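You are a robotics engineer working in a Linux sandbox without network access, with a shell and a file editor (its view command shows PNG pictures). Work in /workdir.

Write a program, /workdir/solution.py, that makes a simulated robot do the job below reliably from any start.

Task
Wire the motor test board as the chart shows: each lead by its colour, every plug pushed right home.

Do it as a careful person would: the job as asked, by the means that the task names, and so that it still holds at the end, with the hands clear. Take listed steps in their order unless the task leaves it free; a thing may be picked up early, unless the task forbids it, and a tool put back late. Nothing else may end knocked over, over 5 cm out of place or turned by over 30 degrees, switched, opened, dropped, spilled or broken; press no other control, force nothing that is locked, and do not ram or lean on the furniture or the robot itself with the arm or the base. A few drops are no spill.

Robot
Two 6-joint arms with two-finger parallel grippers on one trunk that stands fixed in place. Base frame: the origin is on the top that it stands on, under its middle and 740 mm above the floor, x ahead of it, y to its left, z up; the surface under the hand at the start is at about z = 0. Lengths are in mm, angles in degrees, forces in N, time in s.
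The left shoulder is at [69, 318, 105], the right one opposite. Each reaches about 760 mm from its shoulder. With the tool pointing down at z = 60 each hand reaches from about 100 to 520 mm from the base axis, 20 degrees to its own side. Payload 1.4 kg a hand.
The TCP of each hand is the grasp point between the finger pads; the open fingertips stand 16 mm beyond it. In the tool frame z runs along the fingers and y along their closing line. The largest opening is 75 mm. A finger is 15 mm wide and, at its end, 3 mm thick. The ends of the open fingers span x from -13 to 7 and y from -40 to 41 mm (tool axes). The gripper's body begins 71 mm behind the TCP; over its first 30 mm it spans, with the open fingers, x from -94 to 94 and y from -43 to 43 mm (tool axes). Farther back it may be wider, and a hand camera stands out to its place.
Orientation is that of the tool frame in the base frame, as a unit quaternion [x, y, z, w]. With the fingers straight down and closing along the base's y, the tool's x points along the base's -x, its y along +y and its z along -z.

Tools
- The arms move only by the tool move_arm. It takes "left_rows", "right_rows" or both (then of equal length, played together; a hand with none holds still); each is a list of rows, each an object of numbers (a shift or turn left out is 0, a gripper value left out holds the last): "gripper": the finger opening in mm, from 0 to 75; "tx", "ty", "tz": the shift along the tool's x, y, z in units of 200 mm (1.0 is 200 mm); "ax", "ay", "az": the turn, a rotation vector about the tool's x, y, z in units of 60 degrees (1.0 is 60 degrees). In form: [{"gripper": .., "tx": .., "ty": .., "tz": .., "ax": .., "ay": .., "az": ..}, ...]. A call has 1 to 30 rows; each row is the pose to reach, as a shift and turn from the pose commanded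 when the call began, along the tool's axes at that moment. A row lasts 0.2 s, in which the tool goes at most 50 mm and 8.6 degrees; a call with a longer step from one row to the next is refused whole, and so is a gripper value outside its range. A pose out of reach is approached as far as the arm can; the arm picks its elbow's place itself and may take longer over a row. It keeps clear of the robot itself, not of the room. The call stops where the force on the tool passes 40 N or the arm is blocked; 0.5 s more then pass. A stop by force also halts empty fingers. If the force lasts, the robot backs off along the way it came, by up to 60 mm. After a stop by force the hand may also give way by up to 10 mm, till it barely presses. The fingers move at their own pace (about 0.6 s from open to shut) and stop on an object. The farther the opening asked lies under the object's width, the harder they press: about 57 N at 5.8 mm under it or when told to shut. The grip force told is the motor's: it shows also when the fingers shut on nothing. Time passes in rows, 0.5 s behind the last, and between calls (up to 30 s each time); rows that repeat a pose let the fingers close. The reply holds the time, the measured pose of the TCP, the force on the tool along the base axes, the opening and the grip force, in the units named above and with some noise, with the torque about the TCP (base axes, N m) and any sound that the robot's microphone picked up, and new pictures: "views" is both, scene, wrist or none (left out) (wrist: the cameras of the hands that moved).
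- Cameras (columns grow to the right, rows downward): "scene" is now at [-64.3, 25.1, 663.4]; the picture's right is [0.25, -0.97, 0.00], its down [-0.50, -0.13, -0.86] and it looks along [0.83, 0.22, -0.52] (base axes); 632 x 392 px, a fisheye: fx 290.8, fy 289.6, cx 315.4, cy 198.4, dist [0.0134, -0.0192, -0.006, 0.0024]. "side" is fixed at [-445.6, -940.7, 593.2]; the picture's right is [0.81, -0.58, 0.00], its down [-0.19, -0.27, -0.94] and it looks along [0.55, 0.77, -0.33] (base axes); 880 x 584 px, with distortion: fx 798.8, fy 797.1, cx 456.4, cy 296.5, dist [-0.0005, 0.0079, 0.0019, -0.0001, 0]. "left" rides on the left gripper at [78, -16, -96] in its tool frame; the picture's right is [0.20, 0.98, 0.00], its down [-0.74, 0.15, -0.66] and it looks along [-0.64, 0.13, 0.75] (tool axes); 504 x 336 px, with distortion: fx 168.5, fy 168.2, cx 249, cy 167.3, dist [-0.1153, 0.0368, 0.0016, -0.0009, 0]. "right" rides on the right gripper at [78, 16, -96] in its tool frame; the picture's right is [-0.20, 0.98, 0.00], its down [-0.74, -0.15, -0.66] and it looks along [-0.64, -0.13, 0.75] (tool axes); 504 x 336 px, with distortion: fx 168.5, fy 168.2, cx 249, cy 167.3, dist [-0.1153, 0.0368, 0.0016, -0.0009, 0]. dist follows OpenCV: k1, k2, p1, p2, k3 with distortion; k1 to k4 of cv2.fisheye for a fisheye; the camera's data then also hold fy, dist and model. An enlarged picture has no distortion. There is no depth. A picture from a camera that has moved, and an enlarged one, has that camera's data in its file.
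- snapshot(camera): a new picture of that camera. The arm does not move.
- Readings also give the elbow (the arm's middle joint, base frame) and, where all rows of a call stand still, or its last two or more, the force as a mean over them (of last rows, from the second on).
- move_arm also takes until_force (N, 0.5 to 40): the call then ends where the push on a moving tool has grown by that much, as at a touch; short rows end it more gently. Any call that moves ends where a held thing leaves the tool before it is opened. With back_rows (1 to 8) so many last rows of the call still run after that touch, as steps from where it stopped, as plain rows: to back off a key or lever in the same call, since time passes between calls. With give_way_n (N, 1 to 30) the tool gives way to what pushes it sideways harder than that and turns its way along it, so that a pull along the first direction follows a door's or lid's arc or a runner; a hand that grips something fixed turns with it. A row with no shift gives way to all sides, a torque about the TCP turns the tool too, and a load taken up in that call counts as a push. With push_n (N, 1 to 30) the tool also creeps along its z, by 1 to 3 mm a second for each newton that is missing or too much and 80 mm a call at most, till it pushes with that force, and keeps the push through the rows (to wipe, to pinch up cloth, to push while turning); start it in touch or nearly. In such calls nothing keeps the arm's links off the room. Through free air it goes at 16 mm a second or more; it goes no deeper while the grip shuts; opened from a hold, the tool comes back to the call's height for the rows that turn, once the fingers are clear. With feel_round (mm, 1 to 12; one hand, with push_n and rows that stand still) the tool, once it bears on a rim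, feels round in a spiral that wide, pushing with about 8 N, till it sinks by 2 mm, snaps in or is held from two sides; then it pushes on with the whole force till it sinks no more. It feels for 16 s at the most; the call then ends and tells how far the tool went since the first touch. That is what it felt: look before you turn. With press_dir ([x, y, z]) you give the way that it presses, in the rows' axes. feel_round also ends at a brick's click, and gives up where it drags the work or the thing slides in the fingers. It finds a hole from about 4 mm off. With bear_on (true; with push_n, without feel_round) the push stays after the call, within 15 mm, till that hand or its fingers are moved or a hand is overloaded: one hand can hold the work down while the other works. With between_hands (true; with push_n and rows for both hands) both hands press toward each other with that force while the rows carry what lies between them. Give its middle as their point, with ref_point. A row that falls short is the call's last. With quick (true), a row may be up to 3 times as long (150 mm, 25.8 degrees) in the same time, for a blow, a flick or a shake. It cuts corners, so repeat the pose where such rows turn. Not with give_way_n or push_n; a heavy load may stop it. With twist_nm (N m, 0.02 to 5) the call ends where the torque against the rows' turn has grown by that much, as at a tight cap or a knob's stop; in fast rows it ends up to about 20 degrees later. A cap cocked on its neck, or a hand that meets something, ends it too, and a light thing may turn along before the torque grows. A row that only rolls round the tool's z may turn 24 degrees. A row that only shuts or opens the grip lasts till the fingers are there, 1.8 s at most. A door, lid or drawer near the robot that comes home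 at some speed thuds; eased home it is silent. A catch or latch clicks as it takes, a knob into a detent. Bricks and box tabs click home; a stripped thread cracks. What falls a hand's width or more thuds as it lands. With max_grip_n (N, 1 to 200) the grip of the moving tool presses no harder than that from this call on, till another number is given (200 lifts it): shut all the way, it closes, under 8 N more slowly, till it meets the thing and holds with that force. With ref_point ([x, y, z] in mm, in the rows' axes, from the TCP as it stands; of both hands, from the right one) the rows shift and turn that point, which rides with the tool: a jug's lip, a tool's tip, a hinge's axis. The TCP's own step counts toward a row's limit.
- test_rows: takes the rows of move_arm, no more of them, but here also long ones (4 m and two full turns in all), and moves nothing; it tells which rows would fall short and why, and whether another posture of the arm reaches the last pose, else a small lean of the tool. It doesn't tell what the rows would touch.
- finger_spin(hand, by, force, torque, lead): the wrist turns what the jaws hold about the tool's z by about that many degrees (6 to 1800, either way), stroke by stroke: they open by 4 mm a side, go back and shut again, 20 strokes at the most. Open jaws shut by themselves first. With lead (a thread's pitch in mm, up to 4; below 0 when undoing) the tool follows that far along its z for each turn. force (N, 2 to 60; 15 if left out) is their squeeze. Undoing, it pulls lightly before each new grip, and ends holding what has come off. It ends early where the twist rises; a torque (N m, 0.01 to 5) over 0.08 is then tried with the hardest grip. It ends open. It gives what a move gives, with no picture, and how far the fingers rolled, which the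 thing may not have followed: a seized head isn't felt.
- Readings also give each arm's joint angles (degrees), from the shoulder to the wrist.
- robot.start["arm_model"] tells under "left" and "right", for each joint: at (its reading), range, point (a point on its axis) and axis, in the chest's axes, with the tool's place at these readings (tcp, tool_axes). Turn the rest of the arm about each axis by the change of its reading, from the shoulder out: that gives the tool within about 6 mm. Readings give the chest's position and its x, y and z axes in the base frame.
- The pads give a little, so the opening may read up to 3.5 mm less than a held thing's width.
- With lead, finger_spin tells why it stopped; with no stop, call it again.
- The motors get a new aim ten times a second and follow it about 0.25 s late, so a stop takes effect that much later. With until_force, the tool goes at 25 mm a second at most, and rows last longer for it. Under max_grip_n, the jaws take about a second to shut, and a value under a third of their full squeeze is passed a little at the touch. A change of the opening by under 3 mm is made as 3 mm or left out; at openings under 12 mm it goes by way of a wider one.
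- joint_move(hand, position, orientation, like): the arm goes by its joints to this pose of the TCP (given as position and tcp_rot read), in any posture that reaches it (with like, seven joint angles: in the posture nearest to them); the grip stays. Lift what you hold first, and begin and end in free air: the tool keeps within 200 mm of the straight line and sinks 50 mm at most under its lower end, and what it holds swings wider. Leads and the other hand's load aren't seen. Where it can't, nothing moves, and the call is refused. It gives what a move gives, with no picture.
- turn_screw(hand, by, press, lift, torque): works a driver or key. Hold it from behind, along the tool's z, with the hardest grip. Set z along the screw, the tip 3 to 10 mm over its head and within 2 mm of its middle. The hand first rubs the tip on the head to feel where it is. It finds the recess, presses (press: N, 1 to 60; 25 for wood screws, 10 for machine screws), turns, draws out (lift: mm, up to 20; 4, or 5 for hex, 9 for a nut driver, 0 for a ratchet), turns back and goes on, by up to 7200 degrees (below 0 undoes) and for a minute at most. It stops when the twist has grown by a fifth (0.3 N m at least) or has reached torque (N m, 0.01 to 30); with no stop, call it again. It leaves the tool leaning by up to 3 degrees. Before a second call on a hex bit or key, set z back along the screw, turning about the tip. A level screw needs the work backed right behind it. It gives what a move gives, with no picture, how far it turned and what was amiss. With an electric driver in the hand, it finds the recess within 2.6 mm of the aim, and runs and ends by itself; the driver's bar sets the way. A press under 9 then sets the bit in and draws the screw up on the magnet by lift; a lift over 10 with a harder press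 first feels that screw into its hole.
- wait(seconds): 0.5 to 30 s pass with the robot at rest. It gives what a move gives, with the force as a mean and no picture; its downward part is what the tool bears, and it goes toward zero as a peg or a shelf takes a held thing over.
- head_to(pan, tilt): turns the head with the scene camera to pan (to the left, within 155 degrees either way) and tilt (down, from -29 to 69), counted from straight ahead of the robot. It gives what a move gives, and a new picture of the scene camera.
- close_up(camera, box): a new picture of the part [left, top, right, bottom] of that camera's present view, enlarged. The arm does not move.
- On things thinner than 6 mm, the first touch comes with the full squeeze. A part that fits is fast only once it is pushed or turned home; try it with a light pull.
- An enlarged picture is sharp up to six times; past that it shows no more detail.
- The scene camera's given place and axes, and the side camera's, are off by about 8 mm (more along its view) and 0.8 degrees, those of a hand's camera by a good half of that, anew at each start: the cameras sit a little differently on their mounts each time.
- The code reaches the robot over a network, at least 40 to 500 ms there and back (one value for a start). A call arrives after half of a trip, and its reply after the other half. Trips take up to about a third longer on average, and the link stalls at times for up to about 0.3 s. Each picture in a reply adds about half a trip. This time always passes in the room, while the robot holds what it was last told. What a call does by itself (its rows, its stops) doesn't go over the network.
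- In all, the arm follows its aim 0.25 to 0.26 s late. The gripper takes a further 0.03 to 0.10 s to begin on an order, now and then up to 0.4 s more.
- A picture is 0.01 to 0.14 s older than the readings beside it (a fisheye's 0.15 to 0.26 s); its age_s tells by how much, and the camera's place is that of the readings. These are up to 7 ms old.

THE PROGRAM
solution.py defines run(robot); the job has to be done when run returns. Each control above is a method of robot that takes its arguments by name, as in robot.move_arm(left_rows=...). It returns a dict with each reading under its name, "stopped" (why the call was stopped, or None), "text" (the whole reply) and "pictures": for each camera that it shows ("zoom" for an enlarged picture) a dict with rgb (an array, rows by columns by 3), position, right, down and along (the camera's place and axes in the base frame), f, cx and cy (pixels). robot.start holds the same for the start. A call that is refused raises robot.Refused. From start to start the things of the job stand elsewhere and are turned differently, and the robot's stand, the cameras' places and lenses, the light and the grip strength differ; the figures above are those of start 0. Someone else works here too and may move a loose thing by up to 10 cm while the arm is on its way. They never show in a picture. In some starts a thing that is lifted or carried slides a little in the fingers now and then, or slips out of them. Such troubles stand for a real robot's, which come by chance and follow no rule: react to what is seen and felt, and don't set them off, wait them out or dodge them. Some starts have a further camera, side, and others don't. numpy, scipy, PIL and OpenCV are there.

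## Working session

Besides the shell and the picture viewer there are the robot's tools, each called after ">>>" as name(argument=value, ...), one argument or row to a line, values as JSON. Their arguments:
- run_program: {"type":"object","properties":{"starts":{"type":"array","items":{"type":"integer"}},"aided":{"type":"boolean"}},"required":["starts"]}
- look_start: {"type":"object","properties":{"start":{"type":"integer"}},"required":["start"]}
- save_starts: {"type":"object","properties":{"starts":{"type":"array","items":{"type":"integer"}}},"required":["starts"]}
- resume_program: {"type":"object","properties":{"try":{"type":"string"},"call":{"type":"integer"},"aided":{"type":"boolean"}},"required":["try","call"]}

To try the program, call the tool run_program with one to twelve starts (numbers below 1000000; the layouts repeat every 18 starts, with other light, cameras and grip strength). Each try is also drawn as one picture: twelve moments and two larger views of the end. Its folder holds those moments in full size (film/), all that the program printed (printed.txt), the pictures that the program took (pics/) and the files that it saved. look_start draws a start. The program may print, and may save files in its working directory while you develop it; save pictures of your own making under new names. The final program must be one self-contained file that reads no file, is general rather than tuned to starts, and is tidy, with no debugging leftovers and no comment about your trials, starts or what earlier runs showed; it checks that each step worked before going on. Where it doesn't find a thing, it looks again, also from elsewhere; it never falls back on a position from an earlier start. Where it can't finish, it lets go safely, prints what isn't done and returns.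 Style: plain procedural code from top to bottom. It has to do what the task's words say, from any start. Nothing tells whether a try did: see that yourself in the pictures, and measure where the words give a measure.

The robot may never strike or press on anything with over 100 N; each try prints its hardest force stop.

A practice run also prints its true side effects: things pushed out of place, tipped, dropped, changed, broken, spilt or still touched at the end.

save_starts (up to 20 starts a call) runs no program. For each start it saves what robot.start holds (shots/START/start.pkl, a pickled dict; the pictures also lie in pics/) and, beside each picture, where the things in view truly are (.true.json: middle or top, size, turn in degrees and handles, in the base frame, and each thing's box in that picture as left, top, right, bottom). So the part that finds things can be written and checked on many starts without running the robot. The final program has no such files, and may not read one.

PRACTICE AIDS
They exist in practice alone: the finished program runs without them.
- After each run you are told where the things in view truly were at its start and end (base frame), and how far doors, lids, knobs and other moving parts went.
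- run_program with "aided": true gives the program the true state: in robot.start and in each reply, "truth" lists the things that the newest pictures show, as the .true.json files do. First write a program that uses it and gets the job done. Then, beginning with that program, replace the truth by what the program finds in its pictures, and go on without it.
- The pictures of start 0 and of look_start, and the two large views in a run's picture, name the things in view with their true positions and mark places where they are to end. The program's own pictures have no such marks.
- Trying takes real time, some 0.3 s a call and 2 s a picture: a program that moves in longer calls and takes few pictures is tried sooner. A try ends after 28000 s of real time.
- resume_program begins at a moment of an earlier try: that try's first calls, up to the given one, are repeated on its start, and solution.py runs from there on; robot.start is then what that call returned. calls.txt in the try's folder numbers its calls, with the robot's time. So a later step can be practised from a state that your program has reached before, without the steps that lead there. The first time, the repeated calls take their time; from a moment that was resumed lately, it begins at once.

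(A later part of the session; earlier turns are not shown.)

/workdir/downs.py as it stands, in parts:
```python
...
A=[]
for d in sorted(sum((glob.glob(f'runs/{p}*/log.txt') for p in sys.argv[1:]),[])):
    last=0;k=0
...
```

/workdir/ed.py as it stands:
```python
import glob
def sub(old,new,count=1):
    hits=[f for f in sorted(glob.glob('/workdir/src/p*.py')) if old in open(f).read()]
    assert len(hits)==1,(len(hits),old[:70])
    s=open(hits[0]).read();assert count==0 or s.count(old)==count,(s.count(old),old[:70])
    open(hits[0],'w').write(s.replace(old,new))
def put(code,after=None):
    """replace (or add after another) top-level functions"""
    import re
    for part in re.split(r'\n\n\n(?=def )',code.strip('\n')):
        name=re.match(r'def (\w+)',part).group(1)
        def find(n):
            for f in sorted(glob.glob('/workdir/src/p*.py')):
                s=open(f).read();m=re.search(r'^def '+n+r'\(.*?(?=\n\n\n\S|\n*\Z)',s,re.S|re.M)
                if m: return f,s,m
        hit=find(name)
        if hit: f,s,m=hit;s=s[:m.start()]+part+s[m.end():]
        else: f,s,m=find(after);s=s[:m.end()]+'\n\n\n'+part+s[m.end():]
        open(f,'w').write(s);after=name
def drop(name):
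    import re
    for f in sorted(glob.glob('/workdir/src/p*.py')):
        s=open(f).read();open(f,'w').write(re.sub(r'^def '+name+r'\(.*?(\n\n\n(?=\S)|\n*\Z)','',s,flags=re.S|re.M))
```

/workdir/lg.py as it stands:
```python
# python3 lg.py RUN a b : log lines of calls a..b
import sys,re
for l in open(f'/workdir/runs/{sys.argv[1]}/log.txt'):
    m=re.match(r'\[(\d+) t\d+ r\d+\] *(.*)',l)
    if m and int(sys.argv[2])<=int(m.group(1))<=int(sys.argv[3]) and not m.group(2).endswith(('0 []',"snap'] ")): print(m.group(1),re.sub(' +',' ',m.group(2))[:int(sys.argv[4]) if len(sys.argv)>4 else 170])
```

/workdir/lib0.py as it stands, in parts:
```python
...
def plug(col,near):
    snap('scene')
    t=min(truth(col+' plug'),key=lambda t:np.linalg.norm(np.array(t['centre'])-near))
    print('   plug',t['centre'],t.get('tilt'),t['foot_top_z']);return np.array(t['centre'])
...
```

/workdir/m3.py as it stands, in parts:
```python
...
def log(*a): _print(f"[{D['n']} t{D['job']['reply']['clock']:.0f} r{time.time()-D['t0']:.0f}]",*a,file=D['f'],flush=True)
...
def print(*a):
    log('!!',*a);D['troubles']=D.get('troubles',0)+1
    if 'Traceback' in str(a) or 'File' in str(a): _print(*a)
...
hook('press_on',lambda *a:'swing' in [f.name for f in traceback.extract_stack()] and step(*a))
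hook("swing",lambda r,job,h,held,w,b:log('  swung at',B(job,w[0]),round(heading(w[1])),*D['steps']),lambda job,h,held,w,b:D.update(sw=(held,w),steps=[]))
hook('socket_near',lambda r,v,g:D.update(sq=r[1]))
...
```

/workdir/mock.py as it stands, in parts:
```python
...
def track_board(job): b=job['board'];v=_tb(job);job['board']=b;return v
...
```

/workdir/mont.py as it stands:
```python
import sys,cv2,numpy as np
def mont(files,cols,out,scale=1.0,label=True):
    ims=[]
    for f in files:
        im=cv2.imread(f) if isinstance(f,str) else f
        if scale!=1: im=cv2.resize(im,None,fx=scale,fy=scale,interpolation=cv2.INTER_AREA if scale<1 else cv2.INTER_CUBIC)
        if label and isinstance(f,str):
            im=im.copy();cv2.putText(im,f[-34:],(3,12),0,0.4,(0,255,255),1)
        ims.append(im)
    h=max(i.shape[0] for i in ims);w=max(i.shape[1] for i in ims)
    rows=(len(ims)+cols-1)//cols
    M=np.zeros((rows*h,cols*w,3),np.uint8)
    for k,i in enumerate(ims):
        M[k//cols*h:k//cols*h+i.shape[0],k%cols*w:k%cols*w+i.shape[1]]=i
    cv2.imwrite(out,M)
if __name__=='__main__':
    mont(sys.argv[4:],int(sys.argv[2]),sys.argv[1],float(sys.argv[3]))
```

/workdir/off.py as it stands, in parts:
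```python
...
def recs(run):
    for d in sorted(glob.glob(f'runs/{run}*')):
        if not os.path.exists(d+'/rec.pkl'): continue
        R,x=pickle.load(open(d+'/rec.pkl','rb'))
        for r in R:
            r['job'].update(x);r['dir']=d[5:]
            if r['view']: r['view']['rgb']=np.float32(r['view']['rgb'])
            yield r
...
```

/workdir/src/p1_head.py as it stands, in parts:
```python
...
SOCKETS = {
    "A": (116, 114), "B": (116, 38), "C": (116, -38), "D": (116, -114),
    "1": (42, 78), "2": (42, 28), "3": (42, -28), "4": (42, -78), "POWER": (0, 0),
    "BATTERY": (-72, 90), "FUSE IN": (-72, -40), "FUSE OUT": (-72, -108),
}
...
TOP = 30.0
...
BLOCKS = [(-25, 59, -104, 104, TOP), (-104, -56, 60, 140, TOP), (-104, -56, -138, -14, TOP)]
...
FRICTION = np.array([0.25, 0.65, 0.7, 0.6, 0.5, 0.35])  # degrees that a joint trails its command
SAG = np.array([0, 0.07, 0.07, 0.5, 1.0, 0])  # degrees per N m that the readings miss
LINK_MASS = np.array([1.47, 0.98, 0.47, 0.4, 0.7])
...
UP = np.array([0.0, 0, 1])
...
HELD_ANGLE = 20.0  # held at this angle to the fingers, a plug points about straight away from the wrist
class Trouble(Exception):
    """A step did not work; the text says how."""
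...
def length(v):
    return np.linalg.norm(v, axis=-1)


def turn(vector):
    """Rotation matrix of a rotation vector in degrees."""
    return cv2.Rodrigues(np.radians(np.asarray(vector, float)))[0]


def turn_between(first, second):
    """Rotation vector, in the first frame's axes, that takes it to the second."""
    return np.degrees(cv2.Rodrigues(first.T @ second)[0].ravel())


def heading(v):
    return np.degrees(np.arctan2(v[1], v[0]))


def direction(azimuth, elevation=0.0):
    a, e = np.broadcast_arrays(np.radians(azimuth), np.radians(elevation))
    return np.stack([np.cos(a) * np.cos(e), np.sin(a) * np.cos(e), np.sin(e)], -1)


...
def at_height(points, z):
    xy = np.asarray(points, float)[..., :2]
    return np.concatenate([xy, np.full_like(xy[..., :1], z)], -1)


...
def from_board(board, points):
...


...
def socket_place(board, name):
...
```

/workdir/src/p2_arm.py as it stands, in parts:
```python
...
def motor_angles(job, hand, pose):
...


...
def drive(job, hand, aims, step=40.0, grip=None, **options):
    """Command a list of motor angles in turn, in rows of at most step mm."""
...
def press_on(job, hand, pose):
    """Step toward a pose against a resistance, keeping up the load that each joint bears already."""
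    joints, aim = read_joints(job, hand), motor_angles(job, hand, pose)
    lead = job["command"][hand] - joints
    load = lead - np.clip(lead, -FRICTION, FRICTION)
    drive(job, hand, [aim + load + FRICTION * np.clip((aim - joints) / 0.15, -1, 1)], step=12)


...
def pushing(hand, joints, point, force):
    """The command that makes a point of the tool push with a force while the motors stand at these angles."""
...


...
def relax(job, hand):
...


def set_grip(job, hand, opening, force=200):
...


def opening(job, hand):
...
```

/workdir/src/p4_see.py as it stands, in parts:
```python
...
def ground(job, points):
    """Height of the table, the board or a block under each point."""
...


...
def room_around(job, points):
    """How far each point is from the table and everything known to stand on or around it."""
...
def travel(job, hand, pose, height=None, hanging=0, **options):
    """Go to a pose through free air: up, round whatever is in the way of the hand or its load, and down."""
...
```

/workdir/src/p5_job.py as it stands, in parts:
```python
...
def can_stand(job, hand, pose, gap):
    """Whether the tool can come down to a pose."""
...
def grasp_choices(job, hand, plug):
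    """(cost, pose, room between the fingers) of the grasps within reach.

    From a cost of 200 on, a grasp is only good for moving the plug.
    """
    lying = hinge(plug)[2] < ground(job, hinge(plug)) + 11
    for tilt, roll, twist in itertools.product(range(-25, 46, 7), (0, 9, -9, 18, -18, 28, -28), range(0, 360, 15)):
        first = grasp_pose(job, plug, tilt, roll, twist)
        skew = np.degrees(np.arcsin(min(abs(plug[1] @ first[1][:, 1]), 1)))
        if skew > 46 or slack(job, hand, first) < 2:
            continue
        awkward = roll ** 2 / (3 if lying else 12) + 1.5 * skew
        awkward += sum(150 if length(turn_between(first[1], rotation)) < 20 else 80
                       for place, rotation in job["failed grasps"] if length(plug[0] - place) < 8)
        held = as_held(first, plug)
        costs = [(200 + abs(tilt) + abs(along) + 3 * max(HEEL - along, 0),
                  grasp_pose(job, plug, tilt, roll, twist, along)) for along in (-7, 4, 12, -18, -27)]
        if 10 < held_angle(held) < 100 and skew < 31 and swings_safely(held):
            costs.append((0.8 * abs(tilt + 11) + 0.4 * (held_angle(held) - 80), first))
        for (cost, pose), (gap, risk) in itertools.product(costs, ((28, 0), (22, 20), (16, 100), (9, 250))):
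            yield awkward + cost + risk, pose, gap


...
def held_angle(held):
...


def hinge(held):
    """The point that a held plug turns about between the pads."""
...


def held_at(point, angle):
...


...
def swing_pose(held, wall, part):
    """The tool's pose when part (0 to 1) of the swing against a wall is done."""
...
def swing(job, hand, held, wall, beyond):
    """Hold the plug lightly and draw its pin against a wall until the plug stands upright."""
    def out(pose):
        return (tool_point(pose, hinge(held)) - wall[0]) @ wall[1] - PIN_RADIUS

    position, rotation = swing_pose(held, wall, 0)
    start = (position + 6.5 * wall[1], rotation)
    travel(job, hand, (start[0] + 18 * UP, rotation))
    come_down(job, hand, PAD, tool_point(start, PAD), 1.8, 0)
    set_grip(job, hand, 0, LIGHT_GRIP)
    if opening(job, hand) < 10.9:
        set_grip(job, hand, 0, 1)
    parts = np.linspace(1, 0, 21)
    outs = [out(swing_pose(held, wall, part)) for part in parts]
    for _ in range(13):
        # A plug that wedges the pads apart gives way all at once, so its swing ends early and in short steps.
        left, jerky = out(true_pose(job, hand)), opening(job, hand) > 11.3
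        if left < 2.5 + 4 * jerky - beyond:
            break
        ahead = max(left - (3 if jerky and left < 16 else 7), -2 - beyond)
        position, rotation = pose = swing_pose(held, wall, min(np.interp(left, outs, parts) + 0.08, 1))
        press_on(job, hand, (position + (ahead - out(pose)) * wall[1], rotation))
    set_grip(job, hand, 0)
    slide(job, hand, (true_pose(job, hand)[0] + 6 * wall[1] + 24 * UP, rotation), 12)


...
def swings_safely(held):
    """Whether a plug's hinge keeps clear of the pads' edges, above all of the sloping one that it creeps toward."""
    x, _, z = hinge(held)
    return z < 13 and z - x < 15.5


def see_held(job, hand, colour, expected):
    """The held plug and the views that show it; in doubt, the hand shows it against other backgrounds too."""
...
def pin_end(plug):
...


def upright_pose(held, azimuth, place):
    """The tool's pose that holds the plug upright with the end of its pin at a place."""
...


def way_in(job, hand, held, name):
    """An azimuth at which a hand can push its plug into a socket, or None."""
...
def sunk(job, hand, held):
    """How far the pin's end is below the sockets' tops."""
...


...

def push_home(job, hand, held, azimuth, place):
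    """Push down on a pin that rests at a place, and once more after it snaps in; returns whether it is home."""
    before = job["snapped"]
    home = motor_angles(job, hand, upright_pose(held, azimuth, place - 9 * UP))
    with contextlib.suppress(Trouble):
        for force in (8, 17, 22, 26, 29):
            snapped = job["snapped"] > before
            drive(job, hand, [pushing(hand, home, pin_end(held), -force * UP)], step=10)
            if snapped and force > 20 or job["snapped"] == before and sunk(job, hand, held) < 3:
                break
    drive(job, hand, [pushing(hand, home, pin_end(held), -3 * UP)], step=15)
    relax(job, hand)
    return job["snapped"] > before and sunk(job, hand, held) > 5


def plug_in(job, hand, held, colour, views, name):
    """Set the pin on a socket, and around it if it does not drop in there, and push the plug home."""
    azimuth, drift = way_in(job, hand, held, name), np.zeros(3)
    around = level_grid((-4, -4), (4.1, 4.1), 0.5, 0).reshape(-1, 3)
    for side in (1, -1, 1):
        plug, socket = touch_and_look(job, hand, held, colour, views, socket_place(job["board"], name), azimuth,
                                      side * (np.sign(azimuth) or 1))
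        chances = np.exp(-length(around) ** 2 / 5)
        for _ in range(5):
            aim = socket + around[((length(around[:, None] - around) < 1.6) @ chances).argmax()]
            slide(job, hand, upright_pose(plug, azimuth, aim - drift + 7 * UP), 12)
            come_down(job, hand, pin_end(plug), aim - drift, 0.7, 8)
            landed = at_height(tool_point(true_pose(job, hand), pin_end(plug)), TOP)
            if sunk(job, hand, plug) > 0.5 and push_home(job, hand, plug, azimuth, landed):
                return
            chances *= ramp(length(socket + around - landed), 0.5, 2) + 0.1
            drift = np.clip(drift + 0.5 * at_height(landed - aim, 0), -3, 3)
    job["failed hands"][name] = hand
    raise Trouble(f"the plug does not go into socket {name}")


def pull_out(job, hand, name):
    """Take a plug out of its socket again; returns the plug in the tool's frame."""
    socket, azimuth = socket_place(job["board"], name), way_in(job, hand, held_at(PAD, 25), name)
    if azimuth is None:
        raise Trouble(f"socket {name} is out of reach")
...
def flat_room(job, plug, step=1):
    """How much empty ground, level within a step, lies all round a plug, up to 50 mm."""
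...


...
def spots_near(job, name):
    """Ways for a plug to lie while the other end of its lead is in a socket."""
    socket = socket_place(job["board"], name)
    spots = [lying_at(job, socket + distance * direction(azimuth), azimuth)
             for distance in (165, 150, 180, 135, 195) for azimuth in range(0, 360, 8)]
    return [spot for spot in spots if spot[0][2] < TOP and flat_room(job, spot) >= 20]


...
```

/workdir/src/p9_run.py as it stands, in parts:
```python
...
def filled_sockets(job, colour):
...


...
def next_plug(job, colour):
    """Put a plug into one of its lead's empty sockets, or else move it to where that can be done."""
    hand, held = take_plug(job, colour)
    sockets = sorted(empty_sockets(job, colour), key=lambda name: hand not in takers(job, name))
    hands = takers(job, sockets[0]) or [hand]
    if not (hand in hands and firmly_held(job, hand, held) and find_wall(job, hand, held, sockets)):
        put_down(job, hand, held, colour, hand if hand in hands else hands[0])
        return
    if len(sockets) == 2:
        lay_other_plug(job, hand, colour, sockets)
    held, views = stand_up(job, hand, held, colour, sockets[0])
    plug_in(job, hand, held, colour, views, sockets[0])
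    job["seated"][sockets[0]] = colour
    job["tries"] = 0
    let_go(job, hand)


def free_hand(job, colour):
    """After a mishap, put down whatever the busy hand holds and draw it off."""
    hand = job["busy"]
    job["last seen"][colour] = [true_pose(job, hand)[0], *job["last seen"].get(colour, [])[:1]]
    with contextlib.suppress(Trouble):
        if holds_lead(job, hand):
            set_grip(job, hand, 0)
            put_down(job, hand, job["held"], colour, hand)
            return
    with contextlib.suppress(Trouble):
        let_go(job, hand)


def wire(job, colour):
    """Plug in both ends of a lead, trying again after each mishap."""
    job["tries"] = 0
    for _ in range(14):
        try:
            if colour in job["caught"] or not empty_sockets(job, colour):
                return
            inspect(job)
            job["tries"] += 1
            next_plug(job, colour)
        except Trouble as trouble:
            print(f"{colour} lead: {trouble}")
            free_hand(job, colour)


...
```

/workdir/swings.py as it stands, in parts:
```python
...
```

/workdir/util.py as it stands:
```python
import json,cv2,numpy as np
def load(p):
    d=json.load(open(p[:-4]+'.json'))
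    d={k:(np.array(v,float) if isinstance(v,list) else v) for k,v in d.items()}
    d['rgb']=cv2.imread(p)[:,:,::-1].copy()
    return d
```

View /workdir/v/a.png

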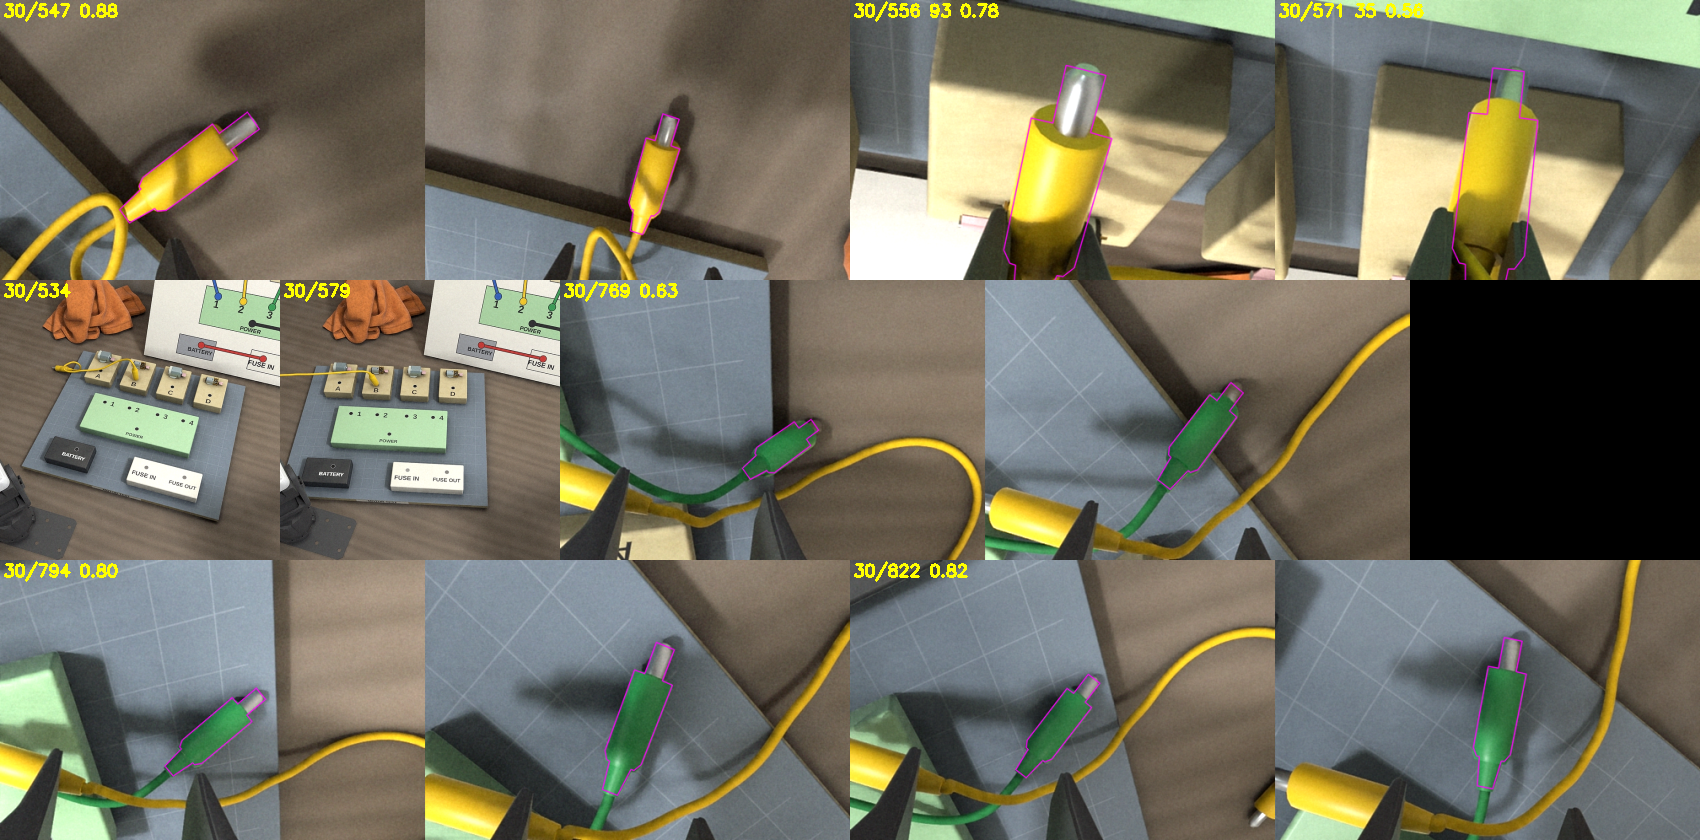

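```bash
cd /workdir && cat > picks.py <<'E'
import glob,re,sys
for d in sorted(glob.glob(f'runs/{sys.argv[1]}*/log.txt')):
    for blk in re.split(r'\n(?=\S+ \S+ \S+ ==)',open(d).read())[1:]:
        L=[re.sub(' +',' ',l) for l in blk.split('\n')];n=L[0].split()[0][1:];c=L[0].split()[4][:3]+str(L[0].count(',')+1)
        g=lambda k:[l.split(k,1)[1].strip() for l in L if k in l]
        ok=any('push True' in l for l in L)
        if not g(' ste 55') or not g(' plan ') or (ok and len(sys.argv)<3) or (len(sys.argv)>2 and not ok): continue
        p=eval(g(' ste 55')[-1].split(' T ')[0] or '[]');pl=g(' plan ')[-1].split()
        print(d[14:-8]+':'+n,c,*(p[0][:3] if p else ''),'|',pl[0][0],*pl[1:3],'|',*g(' shut '),'|',*[x.split(' ',1)[1] for x in g(' picked ')],'|',*[x.split(' exp')[0] for x in g(' held [')][-1:])
E
python3 picks.py 050 | grep -v "^30:[678]"
```

```text
20:142 yel1 [76, 112, 22] 117 71 | l 29 28 | 0.0 [-1.5 2. 7.2] | |
20:164 yel1 [75, 113, 21] 116 72 | l 368 28 | 0.0 [0.9 1.9 2.5] | |
20:185 yel1 [79, 116, 18] 117 80 | l 474 22 | 10.5 [-9.8 -0.1 -2.7] | [-24.7 0. 23.1] 112 9.8 |
20:347 gre1 [61, -194, 8] -117 72 | r 214 28 | 10.1 [-0.5 -0.7 -2. ] | [-15.7 0. 6.2] 79 10.1 |
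20:548 whi2 [349, -342, 5] 72 87 | r 306 28 | 10.1 [-1.8 0. -0.9] | [-4.6 0. 16.3] -43 9.8 |
20:643 whi1 [161, -196, 5] -142 90 | r 236 28 | 9.8 [-1.5 -0.3 -1.2] | [-22.1 0. 20.4] 112 9.8 |
20:925 red1 [-2, 195, 7] 89 73 | l 215 28 | 10.1 [-2.4 0.9 -0.8] | [-23. 0. 5.7] 75 10.1 |
22:74 yel2 [279, 322, 5] -86 90 | l 24 28 | 10.3 [ 0.6 0.1 -2.7] | [0. 0. 9.6] 81 10.1 |
22:98 yel2 [279, 326, 5] -54 89 | l 2 28 | 9.8 [ 1.8 -0.7 1.4] | [-2.5 0. 12.3] 71 9.8 | -3.6 -0.3 12.5] 77.6
22:187 yel1 [132, 160, 21] 90 59 | l 48 28 | 9.8 [-0.3 0.1 2.5] | [ 1.4 0. 13.9] 81 9.8 | 4. -0.3 14. ] 85.5
22:280 gre2 [34, -390, 5] 73 89 | r 24 28 | 10.3 [ 1. -0.4 -1.3] | [ 0.2 0. 10.4] 100 10.3 |
22:316 blu2 [61, 413, 5] -54 91 | l 0 28 | 10.3 [-0.1 -0.5 -0.3] | [-0.6 0. 11.3] 79 12.0 |
22:459 whi2 [208, -518, 5] 97 91 | r 73 28 | 10.3 [-1.3 -0.9 -3.4] | [1.5 0. 9.2] 84 10.3 | 7.3 -0.5 8.5] 93.9
22:795 red1 [8, 195, 9] 90 70 | l 9 28 | 9.8 [1.2 0.1 3.2] | [ 0. 0. 13.6] 72 9.8 | 0.4 0. 13.3] 72.6
22:827 red1 [-263, 61, 7] 166 90 | l -1 28 | 9.8 [-1.9 -1.7 3.1] | [-2.3 0. 13.3] 76 9.8 | -0.3 -0.2 13.8] 78.7
22:857 red1 [-260, 70, 7] 152 90 | l 0 28 | 9.8 [-0.9 -1.5 3. ] | [-1. 0. 13.5] 75 9.8 | 1.1 -0.3 13.9] 81.1
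29:75 yel2 [214, 395, 5] -106 91 | l 235 28 | 10.4 [-0.3 -1.1 -0.3] | [-12.7 0. 20.4] 121 10.4 |
29:160 yel1 [-2, 123, 17] 162 87 | l 283 28 | 9.5 [4.4 8.4 0.4] | [21.9 0. 11.9] -87 7.6 |
29:181 yel1 [58, 192, 9] 115 62 | l 7 28 | 0.0 [2.5 3.4 6.4] | |
29:209 yel1 [58, 199, 9] 115 76 | l 101 28 | 10.5 [-4.4 -0.7 3. ] | [-1.1 0. 12.9] 79 10.5 | -1.3 -0.1 12.8] 77.2
29:256 yel1 [77, 29, 27] -173 50 | l -8 28 | 9.8 [-0.2 1.6 3.5] | [-0.4 0. 13.8] 43 9.8 | 0.4 -1.2 14. ] 43.3
29:332 yel1 [-33, -38, 22] -111 71 | l 253 28 | 0.8 [ 1.9 -0.8 5.7] | |
29:355 yel1 [-34, -41, 21] -114 69 | l 334 28 | 0.0 [ 1. -1.2 6.2] | |
29:377 yel1 [-35, -42, 20] -117 66 | l 425 28 | 0.7 [ 0.2 -1.7 6.9] | |
29:406 yel1 [-36, -44, 21] -119 65 | l 334 28 | 0.7 [ 2.4 -5.4 11.1] | |
29:468 yel1 [273, 68, 5] 8 92 | l 244 28 | 9.9 [0.6 0.7 0.2] | [ 5.1 0. 12.3] -83 9.9 |
29:552 gre2 [80, -369, 7] 92 91 | l 180 28 | 10.2 [ 2.1 -0.2 3.8] | [ 2.6 0. 14.6] 96 10.2 |
29:644 gre1 [13, -191, 6] -152 85 | l 277 22 | 9.9 [1.9 0.7 3. ] | [-19.1 0. 19.3] 102 9.9 |
29:669 gre1 [14, -139, 18] -159 84 | l 34 28 | 10.4 [-0.8 2.9 0.7] | [ 0.2 0. 10.9] 78 10.4 | 0.5 0.3 10.7] 76.5
29:883 whi2 [301, -460, 5] 78 88 | r 150 28 | 0.0 [0. 0.7 3.2] | |
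29:914 whi2 [258, -449, 5] 83 90 | r 133 28 | 9.8 [-1.2 0.3 0.9] | [-1. 0. 12.8] 60 9.8 |
30:129 yel1 | l 252 28 | | |
30:162 yel1 [30, -120, 20] -148 71 | l 275 28 | 0.0 [ 1.7 -3.3 6.7] | |
30:198 yel1 [11, -118, 18] -145 68 | r 165 28 | 10.1 [-1.7 -0.7 6.2] | [ 1.6 0. 17.7] 80 10.1 |
30:229 yel1 [53, -118, 20] -142 80 | l 259 28 | 9.9 [ 3.4 -5.2 1.1] | [22.3 0. 19. ] -106 9.9 |
30:293 yel1 [64, 190, 7] 162 83 | l 108 28 | 0.0 [-1.9 -1.9 5.5] | |
30:313 yel1 [59, 191, 5] 163 90 | l 372 28 | 9.9 [2.1 1.8 3.4] | [ 1.3 0. 16.2] 91 9.9 |
30:343 yel1 [92, 211, 5] 136 89 | l 35 28 | 9.9 [-0.3 1.4 -0.7] | [-1.2 0. 10.8] 83 9.9 | 0.6 -0. 11.2] 83.7
30:387 yel1 [70, 55, 23] -70 55 | l 0 28 | 6.2 [ 0. -1.1 3.9] | [-1.8 0. 14.6] 45 6.2 |
30:463 yel1 [73, 190, 5] 171 89 | l 270 28 | | |
30:496 yel1 [75, 187, 9] 173 85 | l 108 28 | 1.6 [-1.7 1.5 4.7] | [-3.3 0. 15.6] 71 1.6 |
30:535 yel1 [118, 206, 5] 93 82 | l 22 28 | 10.4 [-2.7 0.9 0. ] | [-0.8 0. 10.9] 92 10.4 | 1.8 1.9 12.3] 34.6
30:580 gre2 [65, -429, 5] 109 91 | r 0 28 | 10.4 [-1.6 0. -1.3] | [-0.6 0. 10.3] 79 10.4 |
30:907 gre1 [13, -196, 6] -150 83 | r 108 28 | 9.9 [-2.2 0.5 4.8] | [-3. 0. 14.8] 69 9.9 |
30:1196 whi1 [138, -204, 5] -116 83 | r 73 22 | 10.1 [-2.5 -1.5 -2. ] | [-2. 0. 9.8] 97 10.1 | 2.9 0.3 9. ] 105.4
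```

```bash
cd /workdir && cat > zs.py <<'E'
from off import *
import re
for run in sys.argv[1:]:
  H={}
  for r in recs(run):
    job=r['job']
    for n,c in job['seated'].items():
        for t in r['truth']:
            if t['name']==c+' plug' and length((np.array(t['centre'])-socket_place(job['board'],n))[:2])<22 and 40<t['centre'][2]<55:
                h=H.setdefault((r['dir'],n),[]);v=(int(t['centre'][2]),t.get('tilt'))
                if not h or h[-1][1][0]!=v[0]: h.append((r['n'],v))
  print(run,len(H))
  for (d,n),h in H.items():
    if any(v[0]!=44 for _,v in h):
        P=[l for l in open(f'runs/{d}/log.txt') if 'push True' in l and int(l.split()[0][1:])<=h[0][0]]
        print(d,n,h,re.sub(' +',' ',P[-1].split('True')[1].strip()))
E
python3 zs.py 046 047 050; grep -h "push True" runs/050_start20/log.txt | sed 's/.*True//' | tr -s ' ' | head -6; grep -n "snap" runs/050_start20/log.txt | head -1 | cut -c1-40;  grep -n "push True" runs/050_start20/log.txt | head -1 | cut -c1-40
```

```text
046 28
046_start13 C [(368, (44, 6)), (400, (47, 3)), (516, (44, 2)), (592, (45, 3))] [-0.2 0.3 -8.7] ['snap'] 2.2/3 4.7/13 9.7/17 11.2/20
047 30
047_start11 C [(331, (44, 0)), (499, (48, 1)), (528, (51, 1)), (532, (48, 1)), (590, (53, 2)), (636, (48, 2)), (1122, (47, 2))] [ 0.1 -1.5 -8.3] ['snap'] 2.1/6 5.4/11 10.5/17 13.6/19
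047_start11 3 [(424, (44, 1)), (499, (48, 4)), (516, (49, 1)), (528, (50, 2)), (532, (49, 1)), (590, (50, 2)), (636, (49, 2)), (1122, (48, 2))] [ 0.2 0.1 -8.7] ['snap'] 2.2/1 5.5/12 10.2/18 14.9/23
047_start3 B [(133, (44, 0)), (461, (47, 7)), (527, (46, 9))] [-0.2 -1.2 -8.7] ['snap'] 1.1/4 5.9/12 8.2/-0
047_start5 B [(156, (44, 1)), (190, (45, 1))] [ 0.1 -1. -8.7] ['snap'] 2.2/4 5.1/11 10.7/18 16.2/20
047_start5 A [(530, (44, 1)), (1021, (45, 3))] [-0. 0.8 -8.9] ['snap'] 2.3/5 5.3/10 10.8/19 14.9/20
047_start5 1 [(588, (44, 1)), (1064, (45, 5))] [ 0.1 0.4 -9. ] ['snap'] 2.5/6 4.9/13 9.6/16 10.0/22
047_start5 BATTERY [(1036, (44, 1)), (1120, (45, 4))] [ 0.2 -0.1 -8. ] ['snap'] 2.4/7 4.6/13 9.7/16 9.9/20
050 33
050_start20 B [(141, (46, 3))] [ 0.1 -0.1 -8.1] 1 2.1/-1 6.5/11 12.3/17 14.2/19 19.1/21 20.8/25
050_start29 B [(159, (44, 2)), (281, (45, 3)), (331, (44, 1))] [ 0.2 0. -9.1] 1 2.5/2 5.3/12 11.1/15 11.9/20
050_start29 C [(643, (44, 1)), (705, (45, 3))] [ 0.1 -1.1 -9.5] 3 2.2/5 5.6/12 11.2/17 13.5/21
050_start30 B [(128, (44, 1)), (424, (45, 4)), (462, (44, 1)), (534, (45, 4)), (579, (46, 14))] [ 0.1 0. -9.4] 1 2.2/2 5.7/13 11.4/17 12.2/20
050_start30 3 [(756, (44, 1)), (1002, (46, 4))] [ 0. 0.1 -9.4] 1 1.5/2 7.0/10 14.4/15 17.5/18
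 [ 0.1 -0.1 -8.1] 1 2.1/-1 6.5/11 12.3/17 14.2/19 19.1/21 20.8/25
 [-0.1 -0.4 -9.5] 2 1.6/2 6.4/12 13.0/16 15.6/20
 [-0.6 1. -9.3] 3 1.9/2 7.4/12 14.2/17 15.4/18
 [ 0.4 -0.4 -9.3] 4 2.1/4 6.9/13 13.2/17 15.9/22
 [-0.3 -0.7 -9.5] 5 1.8/0 6.2/12 12.9/14 13.8/19
 [ 0. -0.1 -9.8] 6 2.7/1 6.6/10 13.3/15 15.5/19
19:[134 t188 r197]    >> ['heard: snap']
20:[135 t189 r199]   push True [ 0.1 -0.
```

```bash
cd /workdir && cat > tails2.py <<'E'
from off import *
import re
for d in sorted(sum((glob.glob(f'runs/{p}*/log.txt') for p in sys.argv[1:]),[])):
    B=re.split(r'\n(?=\S+ \S+ \S+ ==)',open(d).read())[1:]
    for blk,nxt in zip(B,B[1:]):
        L=[re.sub(' +',' ',l) for l in blk.split('\n')];c=L[0].split()[4][:3]
        g=lambda k:[l.split(k,1)[1].strip() for l in L if k in l]
        if not g(' laid ') or not g('push True') or c=='whi' or not g('swung'): continue
        laid=np.array(g(' laid ')[0][1:-1].split(),float)
        T=[eval(x[x.index('[('):]) for x in g(' held [') if '[(' in x];T=[t for t in T if len(t)==2]
        if not T: continue
        socks=eval(L[0][L[0].index('[',5):L[0].rindex(']')+1]);top=np.array(max(T[-1],key=lambda p:p[0][2])[0])
        S=min((np.array([*SOCKETS[s],0.]) for s in socks),key=lambda s:length(s-top));w=heading(laid-S)
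        rel=[((np.array(min(t,key=lambda p:p[0][2])[0])-S)@turn([0,0,w])).round().astype(int).tolist() for t in T]
        print(d[5:8],d[14:-8],c,g(' picked ')[0][0],g(' picked ')[0].split()[-2],'trail',round(w),'wall',g('swung at')[0].split(']')[0][1:].split()[:2],g('swung at')[0].split(']')[1].split()[0],rel[0],rel[-1])
E
python3 tails2.py 047 050 | tr -d "',"
```

```text
047 11 yel l 80 trail 133 wall [59 42] -1 [212 -4 9] [178 -36 9]
047 11 gre l 53 trail -131 wall [59 -42] -1 [195 11 7] [179 29 7]
047 2 yel l 96 trail 132 wall [59 42] -6 [181 -36 10] [161 -57 9]
047 2 gre r 80 trail -132 wall [59 -42] -6 [188 19 8] [134 60 17]
047 2 blu l 77 trail 78 wall [59 90] -6 [172 -44 6] [174 -46 6]
047 3 yel l 93 trail 132 wall [59 42] 0 [176 -32 10] [150 -60 10]
047 3 gre r 85 trail -132 wall [59 -42] 0 [194 19 8] [131 77 16]
047 3 blu l 79 trail 72 wall [59 90] 0 [124 -3 8] [106 -8 8]
047 3 bla r 77 trail -84 wall [-56 -112] 0 [158 54 6] [120 69 7]
047 3 red l 73 trail -138 wall [-56 86] 0 [138 9 6] [126 12 7]
047 5 yel l 86 trail 98 wall [59 42] 4 [208 -40 7] [197 -45 7]
047 5 gre l 78 trail -130 wall [59 -42] 4 [162 -28 21] [147 -8 19]
047 5 blu l 82 trail 121 wall [59 90] 4 [208 26 6] [180 15 6]
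047 5 bla l 74 trail 175 wall [-56 -112] 4 [81 72 8] [68 74 6]
047 5 red l 81 trail 62 wall [-70 60] -86 [82 -75 17] [18 -121 37]
050 20 yel l 97 trail 131 wall [59 42] -6 [148 -59 14] [74 -27 20]
050 20 gre r 79 trail -132 wall [59 -42] -6 [184 32 9] [146 74 10]
050 20 blu l 79 trail 78 wall [59 90] -6 [138 -46 6] [113 -43 8]
050 20 bla l 76 trail -145 wall [-56 -112] -6 [133 55 6] [90 54 8]
050 20 red l 76 trail 66 wall [-56 86] -6 [201 -13 7] [131 -31 9]
050 22 yel l 62 trail 68 wall [59 42] 4 [120 28 21] [112 31 27]
050 22 blu l 78 trail 74 wall [59 90] 4 [120 -4 12] [78 -19 13]
050 22 bla l 63 trail -148 wall [-56 -112] 4 [156 73 6] [159 70 8]
050 22 red l 83 trail 68 wall [-56 86] 4 [198 -24 7] [124 -36 9]
050 29 yel l 80 trail 132 wall [59 42] 0 [191 42 17] [146 33 17]
050 29 gre l 96 trail -131 wall [59 -42] 0 [196 15 7] [188 22 7]
050 29 blu l 90 trail 108 wall [59 90] 0 [143 18 6] [99 7 6]
050 29 bla l 93 trail -173 wall [-56 -112] 0 [75 79 6] [70 86 6]
050 29 red l 92 trail 139 wall [-70 140] 90 [221 -45 6] [170 -42 8]
050 30 yel l 80 trail -132 wall [59 42] 0 [175 40 21] [166 46 21]
050 30 gre r 75 trail 91 wall [59 -30] 5 [207 -39 18] [213 -40 16]
050 30 blu l 83 trail 85 wall [59 90] 5 [164 -8 6] [138 -27 7]
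```

```bash
cd /workdir && cat > drops.py <<'E'
import glob,re,sys,numpy as np
ok=[];
for d in sorted(sum((glob.glob(f'runs/{p}*/log.txt') for p in sys.argv[1:]),[])):
    last=None;L=open(d).read().split('\n')
    for i,l in enumerate(L):
        if '==' in l: c=l.split()[4][:3]+str(l.count(',')+1)
        if ' held [' in l:
            m=re.search(r'held \[(.*?)\] (\S+) exp (\S+) (\S+) (\S+) (.*)',l);h=np.array(m.group(1).split(),float);last=(h[0],h[2],float(m.group(2)),float(m.group(5)));T=eval(m.group(6))
        if 'swung' in l: ok.append(last)
        if '>>' in l and "'swing'" in l:
            f=[x for x in L[i:i+5] if ' free ' in x]
            print(d[5:8],d[14:-8],l.split()[0],c,*last,'span',round(np.linalg.norm(np.subtract(T[0][0],T[1][0]))) if len(T)==2 else '',l.split("'swing'")[1],f[0].split(' free ')[1][-130:] if f else '')
ok=np.array(ok);print(len(ok));print(np.histogram2d(ok[:,1],ok[:,0],[[0,8,10,11,12,14],[-9,-3,-1.5,0,1.5,5]])[0].astype(int))
E
python3 drops.py 045 046 047 050; python3 lg.py 050_start29 683 700 220
```

```text
046 0 [1144 whi1 1.5 10.2 33.5 9.8 span  , 'set_grip'] 0.0
046 9 [914 bla2 1.9 11.1 80.4 9.9 span 170 , 'press_on'] 0.0 25,16,0.6,10.7 23,17,1.9,10.7 21,20,3.0,10.7 17,25,3.0,10.9 12,26,3.3,10.9 6,28,3.4,10.9
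046 9 [1255 bla1 2.9 12.9 72.0 9.9 span 76 , 'press_on'] 0.0 24,16,-0.8,10.7 21,16,-0.3,10.7 17,23,0.9,10.7 13,29,1.8,10.9 10,28,2.4,10.7 5,28,2.8,10.7
047 11 [470 blu2 -0.7 10.7 89.5 10.4 span 146 , 'press_on'] 0.0 27,17,0.6,11.4 25,20,2.2,11.4 23,21,3.7,11.4 18,22,3.4,11.6 8,22,2.8,11.0
047 11 [1115 blu2 -3.0 11.6 100.9 9.9 span 186 , 'press_on'] 0.0 37,24,1.8,10.6 37,24,2.8,10.8 36,24,4.0,10.8 34,24,5.1,10.8 32,23,6.3,10.8 31,23,7.4,10.8 21,16,6.9,10.8 10,22,5.1,11.0
047 2 [608 whi2 -0.9 9.7 78.5 10.4 span  , 'set_grip'] 0.0 24,14,-0.7,11.2 19,19,1.4,11.1 15,23,2.1,11.1 11,28,2.1,10.9 7,31,2.7,11.1 3,31,3.3,11.1 -5,30,3.0,10.9
047 3 [418 blu1 -2.6 6.3 83.1 10.4 span 157 , 'press_on'] 0.0 25,18,-0.5,11.4 23,19,1.3,11.6 20,23,2.3,11.6 17,26,3.0,12.0 11,26,3.0,12.5 3,27,2.8,12.0
047 5 [968 red2 0.6 10.3 88.8 10.5 span 173 , 'press_on'] 0.0 27,17,-0.2,11.2 24,18,0.3,11.2 16,20,-0.0,11.0 8,26,0.7,11.0
047 5 [969 red2 0.6 10.3 88.8 10.5 span 173 , 'press_on', 'anchor'] 0.0 27,17,-0.2,11.2 24,18,0.3,11.2 16,20,-0.0,11.0 8,26,0.7,11.0
050 29 [248 yel1 -1.3 12.8 77.2 10.4 span 41 , 'press_on'] 0.0 34,23,0.2,11.3 33,22,1.4,11.3 24,14,1.9,11.3 22,18,2.6,11.3 12,22,2.3,10.9
050 29 [696 gre1 0.5 10.7 76.5 10.2 span 43 , 'press_on'] 10.8 43,29,-0.5,11.1 42,27,1.3,11.1
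050 30 [379 yel1 0.6 11.2 83.7 9.9 span 43 , 'press_on'] 0.0 26,16,-0.1,10.7 24,20,1.4,10.9 22,22,2.6,10.7 20,25,2.8,10.9 17,27,3.2,10.9 12,28,3.1,10.9 8,29,3.8,10.9
155
[[ 5  7  2  6  2]
 [ 2 10 11 21  8]
 [ 1  5  7  7  3]
 [ 0 10 15  9  4]
 [ 0  6  5  4  5]]
685 shut 10.4 [-0.8 2.9 0.7]
686 picked left [ 0.2 0. 10.9] 78 10.4
690 held [ 0.5 0.3 10.7] 76.5 exp 77.8 0.71 10.2 [([114, -38, 44], 0), ([74, -34, 60], 54)]
696 >> ['stopped in row 1 (left hand): the force on the tool passed its limit at 40 N (the readings are from after the stop); the commanded pose is now the measured one'] ['stand_up', 'swing', 'press_on']
696 anchor left [0.2 3.2 2.8 2. 0.7 0.1]
697 !! green lead: stopped in row 1 (left hand): the force on the tool passed its limit at 40 N (the readings are from after the stop); the commanded pose is now the measured one
697 free 10.8 43,29,-0.5,11.1 42,27,1.3,11.1
```

```bash
cd /workdir && cat > sw2.py <<'E'
src=open('swings.py').read().split('for b,S,a in')[0];exec(src)
R=[]
for b,S,a in A:
    if a and b[2]>50 and a[-1][2]<45:
        r=np.hypot(S[:,0],S[:,1]);R.append([r.min(),r[-1],r[-1]-r.min(),a[-1][0]-b[0],a[-1][1]-b[1],b[0],b[1],a[-1][2],a[-1][1]])
R=np.array(R);np.set_printoptions(precision=1,suppress=True)
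print(len(R),'rmin rend rise dx dz x z angle zend');print(R.mean(0),R.std(0))
for lo,hi in((0,1),(1,2),(2,3),(3,5),(5,20)):
    m=(R[:,2]>=lo)&(R[:,2]<hi);print(lo,hi,m.sum(),R[m].mean(0),R[m,4].max().round(1))
print(np.sort(R[:,8])[-25:]);print(np.sort(R[:,4])[[0,1,2,3,-6,-5,-4,-3,-2,-1]],np.sort(R[:,3]+R[:,5])[:8])
E
python3 sw2.py 045 046 047 050
```

```text
133 rmin rend rise dx dz x z angle zend
[27.6 30.7  3.2 -0.7 -1.2 -0.3 10.  21.8  8.8] [1.9 1.9 1.9 0.7 1.4 1.7 1.7 8.4 2.4]
0 1 18 [27.4 27.9  0.4 -1.  -1.5 -0.7  9.9 18.7  8.4] 0.4
1 2 21 [29.  30.7  1.7 -0.7 -1.4 -0.6  9.9 20.9  8.5] 0.1
2 3 28 [28.6 31.   2.5 -0.8 -1.3 -0.1 10.4 22.3  9. ] -0.3
3 5 47 [27.4 31.3  3.9 -0.7 -0.9 -0.1 10.  22.5  9.1] 9.6
5 20 19 [25.1 31.7  6.6 -0.8 -1.3 -0.2  9.5 23.4  8.2] 0.8
[10.6 10.6 10.6 10.7 10.7 10.8 10.8 10.8 10.8 10.9 10.9 11.  11.  11.1
 11.1 11.1 11.1 11.2 11.3 11.6 11.6 11.9 12.  12.3 22.4]
[-6.4 -4.3 -4.1 -3.5  0.1  0.4  0.8  0.9  1.1  9.6] [-6.3 -6.3 -6.  -5.  -4.9 -4.9 -4.8 -4. ]
```

```bash
cd /workdir && cp -r src src_050 && cat > e52.py <<'E'
from ed import *
put('''
def push_home(job, hand, held, azimuth, place):
    """Push down ever harder on a pin that rests at a place, and again once it snaps in; returns whether it is home."""
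    def push(force):
        with contextlib.suppress(Trouble):
            drive(job, hand, [pushing(hand, home, pin_end(held), -force * UP)], step=10 if force > 5 else 15)

    before = job["snapped"]
    home = motor_angles(job, hand, upright_pose(held, azimuth, place - 9 * UP))
    for force in (8, 17, 22, 26, 29):
        push(force)
        if job["snapped"] > before or sunk(job, hand, held) < 3:
            break
    if job["snapped"] > before:
        if force > 20:  # easing off frees a pin that has gone in askew
            push(3)
        push(min(max(force, 22), 26))
    push(3)
    relax(job, hand)
    return job["snapped"] > before and sunk(job, hand, held) > 5


def travel_height(job, start, end):
    """A short way is taken directly; a long one above the board, or above the arches of the leads on it."""
    way = np.linspace(start, end, 20)
    nearest = min((length((way - socket_place(job["board"], name))[:, :2]).min() for name in job["seated"]),
                  default=np.inf)
    if length((end - start)[:2]) < (110 if nearest > 40 and room_around(job, way).min() > 35 else 70):
        return 0
    return 190 if nearest < 150 else 130


def find_wall(job, hand, held, near):
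    """A spot on a block's side, near a place, where a hand can swing its plug: (spot, normal)."""
    sides = []
    for x0, x1, y0, y1, _ in BLOCKS:
        sides += [((x, y), azimuth) for x, azimuth in ((x0, 180), (x1, 0)) for y in np.arange(y0 + 14, y1 - 13, 12)]
        sides += [((x, y), azimuth) for y, azimuth in ((y0, -90), (y1, 90)) for x in np.arange(x0 + 14, x1 - 13, 10)]
    walls = [(from_board(job["board"], at_height(place, TOP - 9)), direction(azimuth + job["board"][2]))
             for place, azimuth in sides]
    for wall in sorted(walls, key=lambda wall: length(wall[0] - near)):
        cable = wall[0] + np.array([[28], [44], [60]]) * wall[1] + 49 * UP
        if ground(job, cable[0]) < TOP and room_around(job, cable).min() > 14 and all(
                can_stand(job, hand, swing_pose(held, wall, part), 24) for part in (0, 0.5, 1)):
            return wall
    return None


def stand_up(job, hand, held, colour, target):
    """Bring the held plug in line with the fingers; returns it and the views that show it so.

    This is done on the way from the lead's other end to the target socket, so that a loose end stays where it was laid.
    """
    socket, expected, filled = socket_place(job["board"], target), held, filled_sockets(job, colour)
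    ends = [socket_place(job["board"], name) for name in filled] or job["last seen"][colour]
    near = socket + (0.5 if filled else 0.4) * (ends[0] - socket)
    wall = find_wall(job, hand, held, near)
    rotation = swing_pose(held, wall, 0)[1]
    travel(job, hand, (at_height(wall[0], TOP + 16) - rotation @ pin_end(held), rotation), None if filled else 90)
    track_board(job)
    for swings in range(4):
        held, views = see_held(job, hand, colour, expected)
        if held_angle(held) < HELD_ANGLE + 12 + 3 * swings and way_in(job, hand, held, target) is not None:
            return held, views
        wall = find_wall(job, hand, held, near)
        if wall is None or swings == 3 or held_angle(held) < HELD_ANGLE + 4 or not swings_safely(held):
            break
        swing(job, hand, held, wall, 2.5 * swings)
        expected = held_at(hinge(held), HELD_ANGLE + 4)
    raise Trouble("the plug cannot be stood up")
''')
sub("find_wall(job, hand, held, sockets)):","find_wall(job, hand, held, job[\"board\"])):")
sub("load = lead - np.clip(lead, -FRICTION, FRICTION)","load = np.clip(lead - np.clip(lead, -FRICTION, FRICTION), -MOST_LOAD, MOST_LOAD)")
sub("SAG = np.array(","MOST_LOAD = np.array([2.0, 1.5, 2, 10, 6, 6])  # degrees that a joint may be left behind while the tool is led on\nSAG = np.array(")
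sub('''    if opening(job, hand) < 10.9:
''','''    if opening(job, hand) > 12:
        raise Trouble("a cable is pinched together with the plug")
    if opening(job, hand) < 10.9:
''')
sub('''        if holds_lead(job, hand):
            set_grip(job, hand, 0)
''','''        if holds_lead(job, hand, 13.5):
            set_grip(job, hand, 0, 15)
''')
put('''
def holds_lead(job, hand, widest=12):
    return 0.45 < opening(job, hand) < widest
''')
sub("return z < 13 and z - x < 15.5","return z < 13.7 and z - x < 15.5")
sub('''sum(150 if length(turn_between(first[1], rotation)) < 20 else 80
                       for place, rotation in job["failed grasps"] if length(plug[0] - place) < 8)''','''sum(180 if length(turn_between(first[1], rotation)) < 20 else 110
                       for place, rotation in job["failed grasps"] if length(plug[0] - place) < 12)''')
sub("for _ in range(14):\n        try:","for _ in range(20):\n        try:")
sub("if spot[0][2] < TOP and flat_room(job, spot) >= 20]","if spot[0][0] > 130 and spot[0][2] < TOP and flat_room(job, spot) >= 20]")
E
python3 e52.py; grep -h "swung" runs/050_start*/log.txt | grep -c ",10\.[678] "; python3 swings.py 050; H=420 python3 show.py 050_start22:z999 050_start22:z60 050_start22:z312 ; python3 lg.py 050_start22 280 316 150 | tail -5
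```

```text
14
o10.8 x-1 z13 a84 L3.6 4>-3=20 | o10.8 x-0 z12 a77 L3.3 4>-1=20 | o10.8 x-0 z10 a94 L2.5 7>2=27 | o10.8 x2 z8 a66 L3.7 7>2=24 | o10.8 x3 z10 a81 L2.8 6>0=21 | o10.9 x-4 z9 a77 L2.0 7>-1=23 | o10.9 x-2 z8 a75 L3.3 4>-3=13 | o10.9 x-1 z8 a91 L2.2 4>2=30 | o10.9 x-0 z12 a67 L2.5 7>-1=17 | o10.9 x-0 z11 a92 L2.8 5>-2=22 | o10.9 x-0 z12 a90 L3.3 4>2=24 | o10.9 x0 z11 a79 L1.8 3>-1=18 | o10.9 x0 z9 a88 L3.6 3>0=26 | o10.9 x1 z10 a83 L3.6 3>-0=14 | o10.9 x1 z7 a83 L3.2 4>-1=23 | o10.9 x3 z12 a81 L1.1 4>-1=14 | o10.9 x3 z12 a100 L3.1 6>-0=28 | o10.9 x4 z11 a81 L3.6 3>2=33 | o11.0 x-2 z11 a68 L3.9 6>1=29 | o11.0 x-0 z11 a77 L2.9 6>-1=21 | o11.0 x1 z9 a66 L3.4 4>0=22 | o11.1 x-1 z8 a63 L4.3 3>-3=18 | o11.1 x-1 z9 a71 L0.4 4>-1=21 | o11.2 x-0 z12 a83 L2.3 7>2=21 | o11.2 x0 z9 a82 L4.6 10>2=26 | o11.2 x0 z8 a80 L4.5 12>0=23 | o11.3 x-2 z5 a66 L1.8 6>-1=27 | o11.3 x-2 z10 a55 L2.2 6>1=26 | o11.3 x-2 z12 a80 L2.5 6>-1=14 | o11.3 x-2 z11 a76 L5.7 20>0=10 | o11.3 x-1 z11 a77 L1.8 4>-4=22 | o11.3 x-1 z11 a77 L2.1 8>2=14 | o11.3 x-1 z11 a66 L1.5 7>-2=20 | o11.3 x-0 z12 a89 L1.9 8>1=21 | o11.3 x-0 z12 a90 L1.2 6>-0=12 | o11.3 x0 z11 a89 L2.4 3>-4=1 | o11.3 x0 z12 a93 L2.9 8>2=28 | o11.3 x1 z11 a89 L3.2 11>-1=27 | o11.4 x1 z9 a64 L2.6 13>5=39 | o11.4 x3 z9 a78 L2.1 10>1=14 | o12.7 x1 z11 a93 L1.8 9>5=35 | 298 shut 10.3 [ 1. -0.4 -1.3]
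299 picked right [ 0.2 0. 10.4] 100 10.3
309 !! green lead: it is caught in a cloth and would drag it out of place
309 free 26.4 2.5/3 6.2/12 12.6/16 15.5/20
316 == blue ['A', '1'] 1
```

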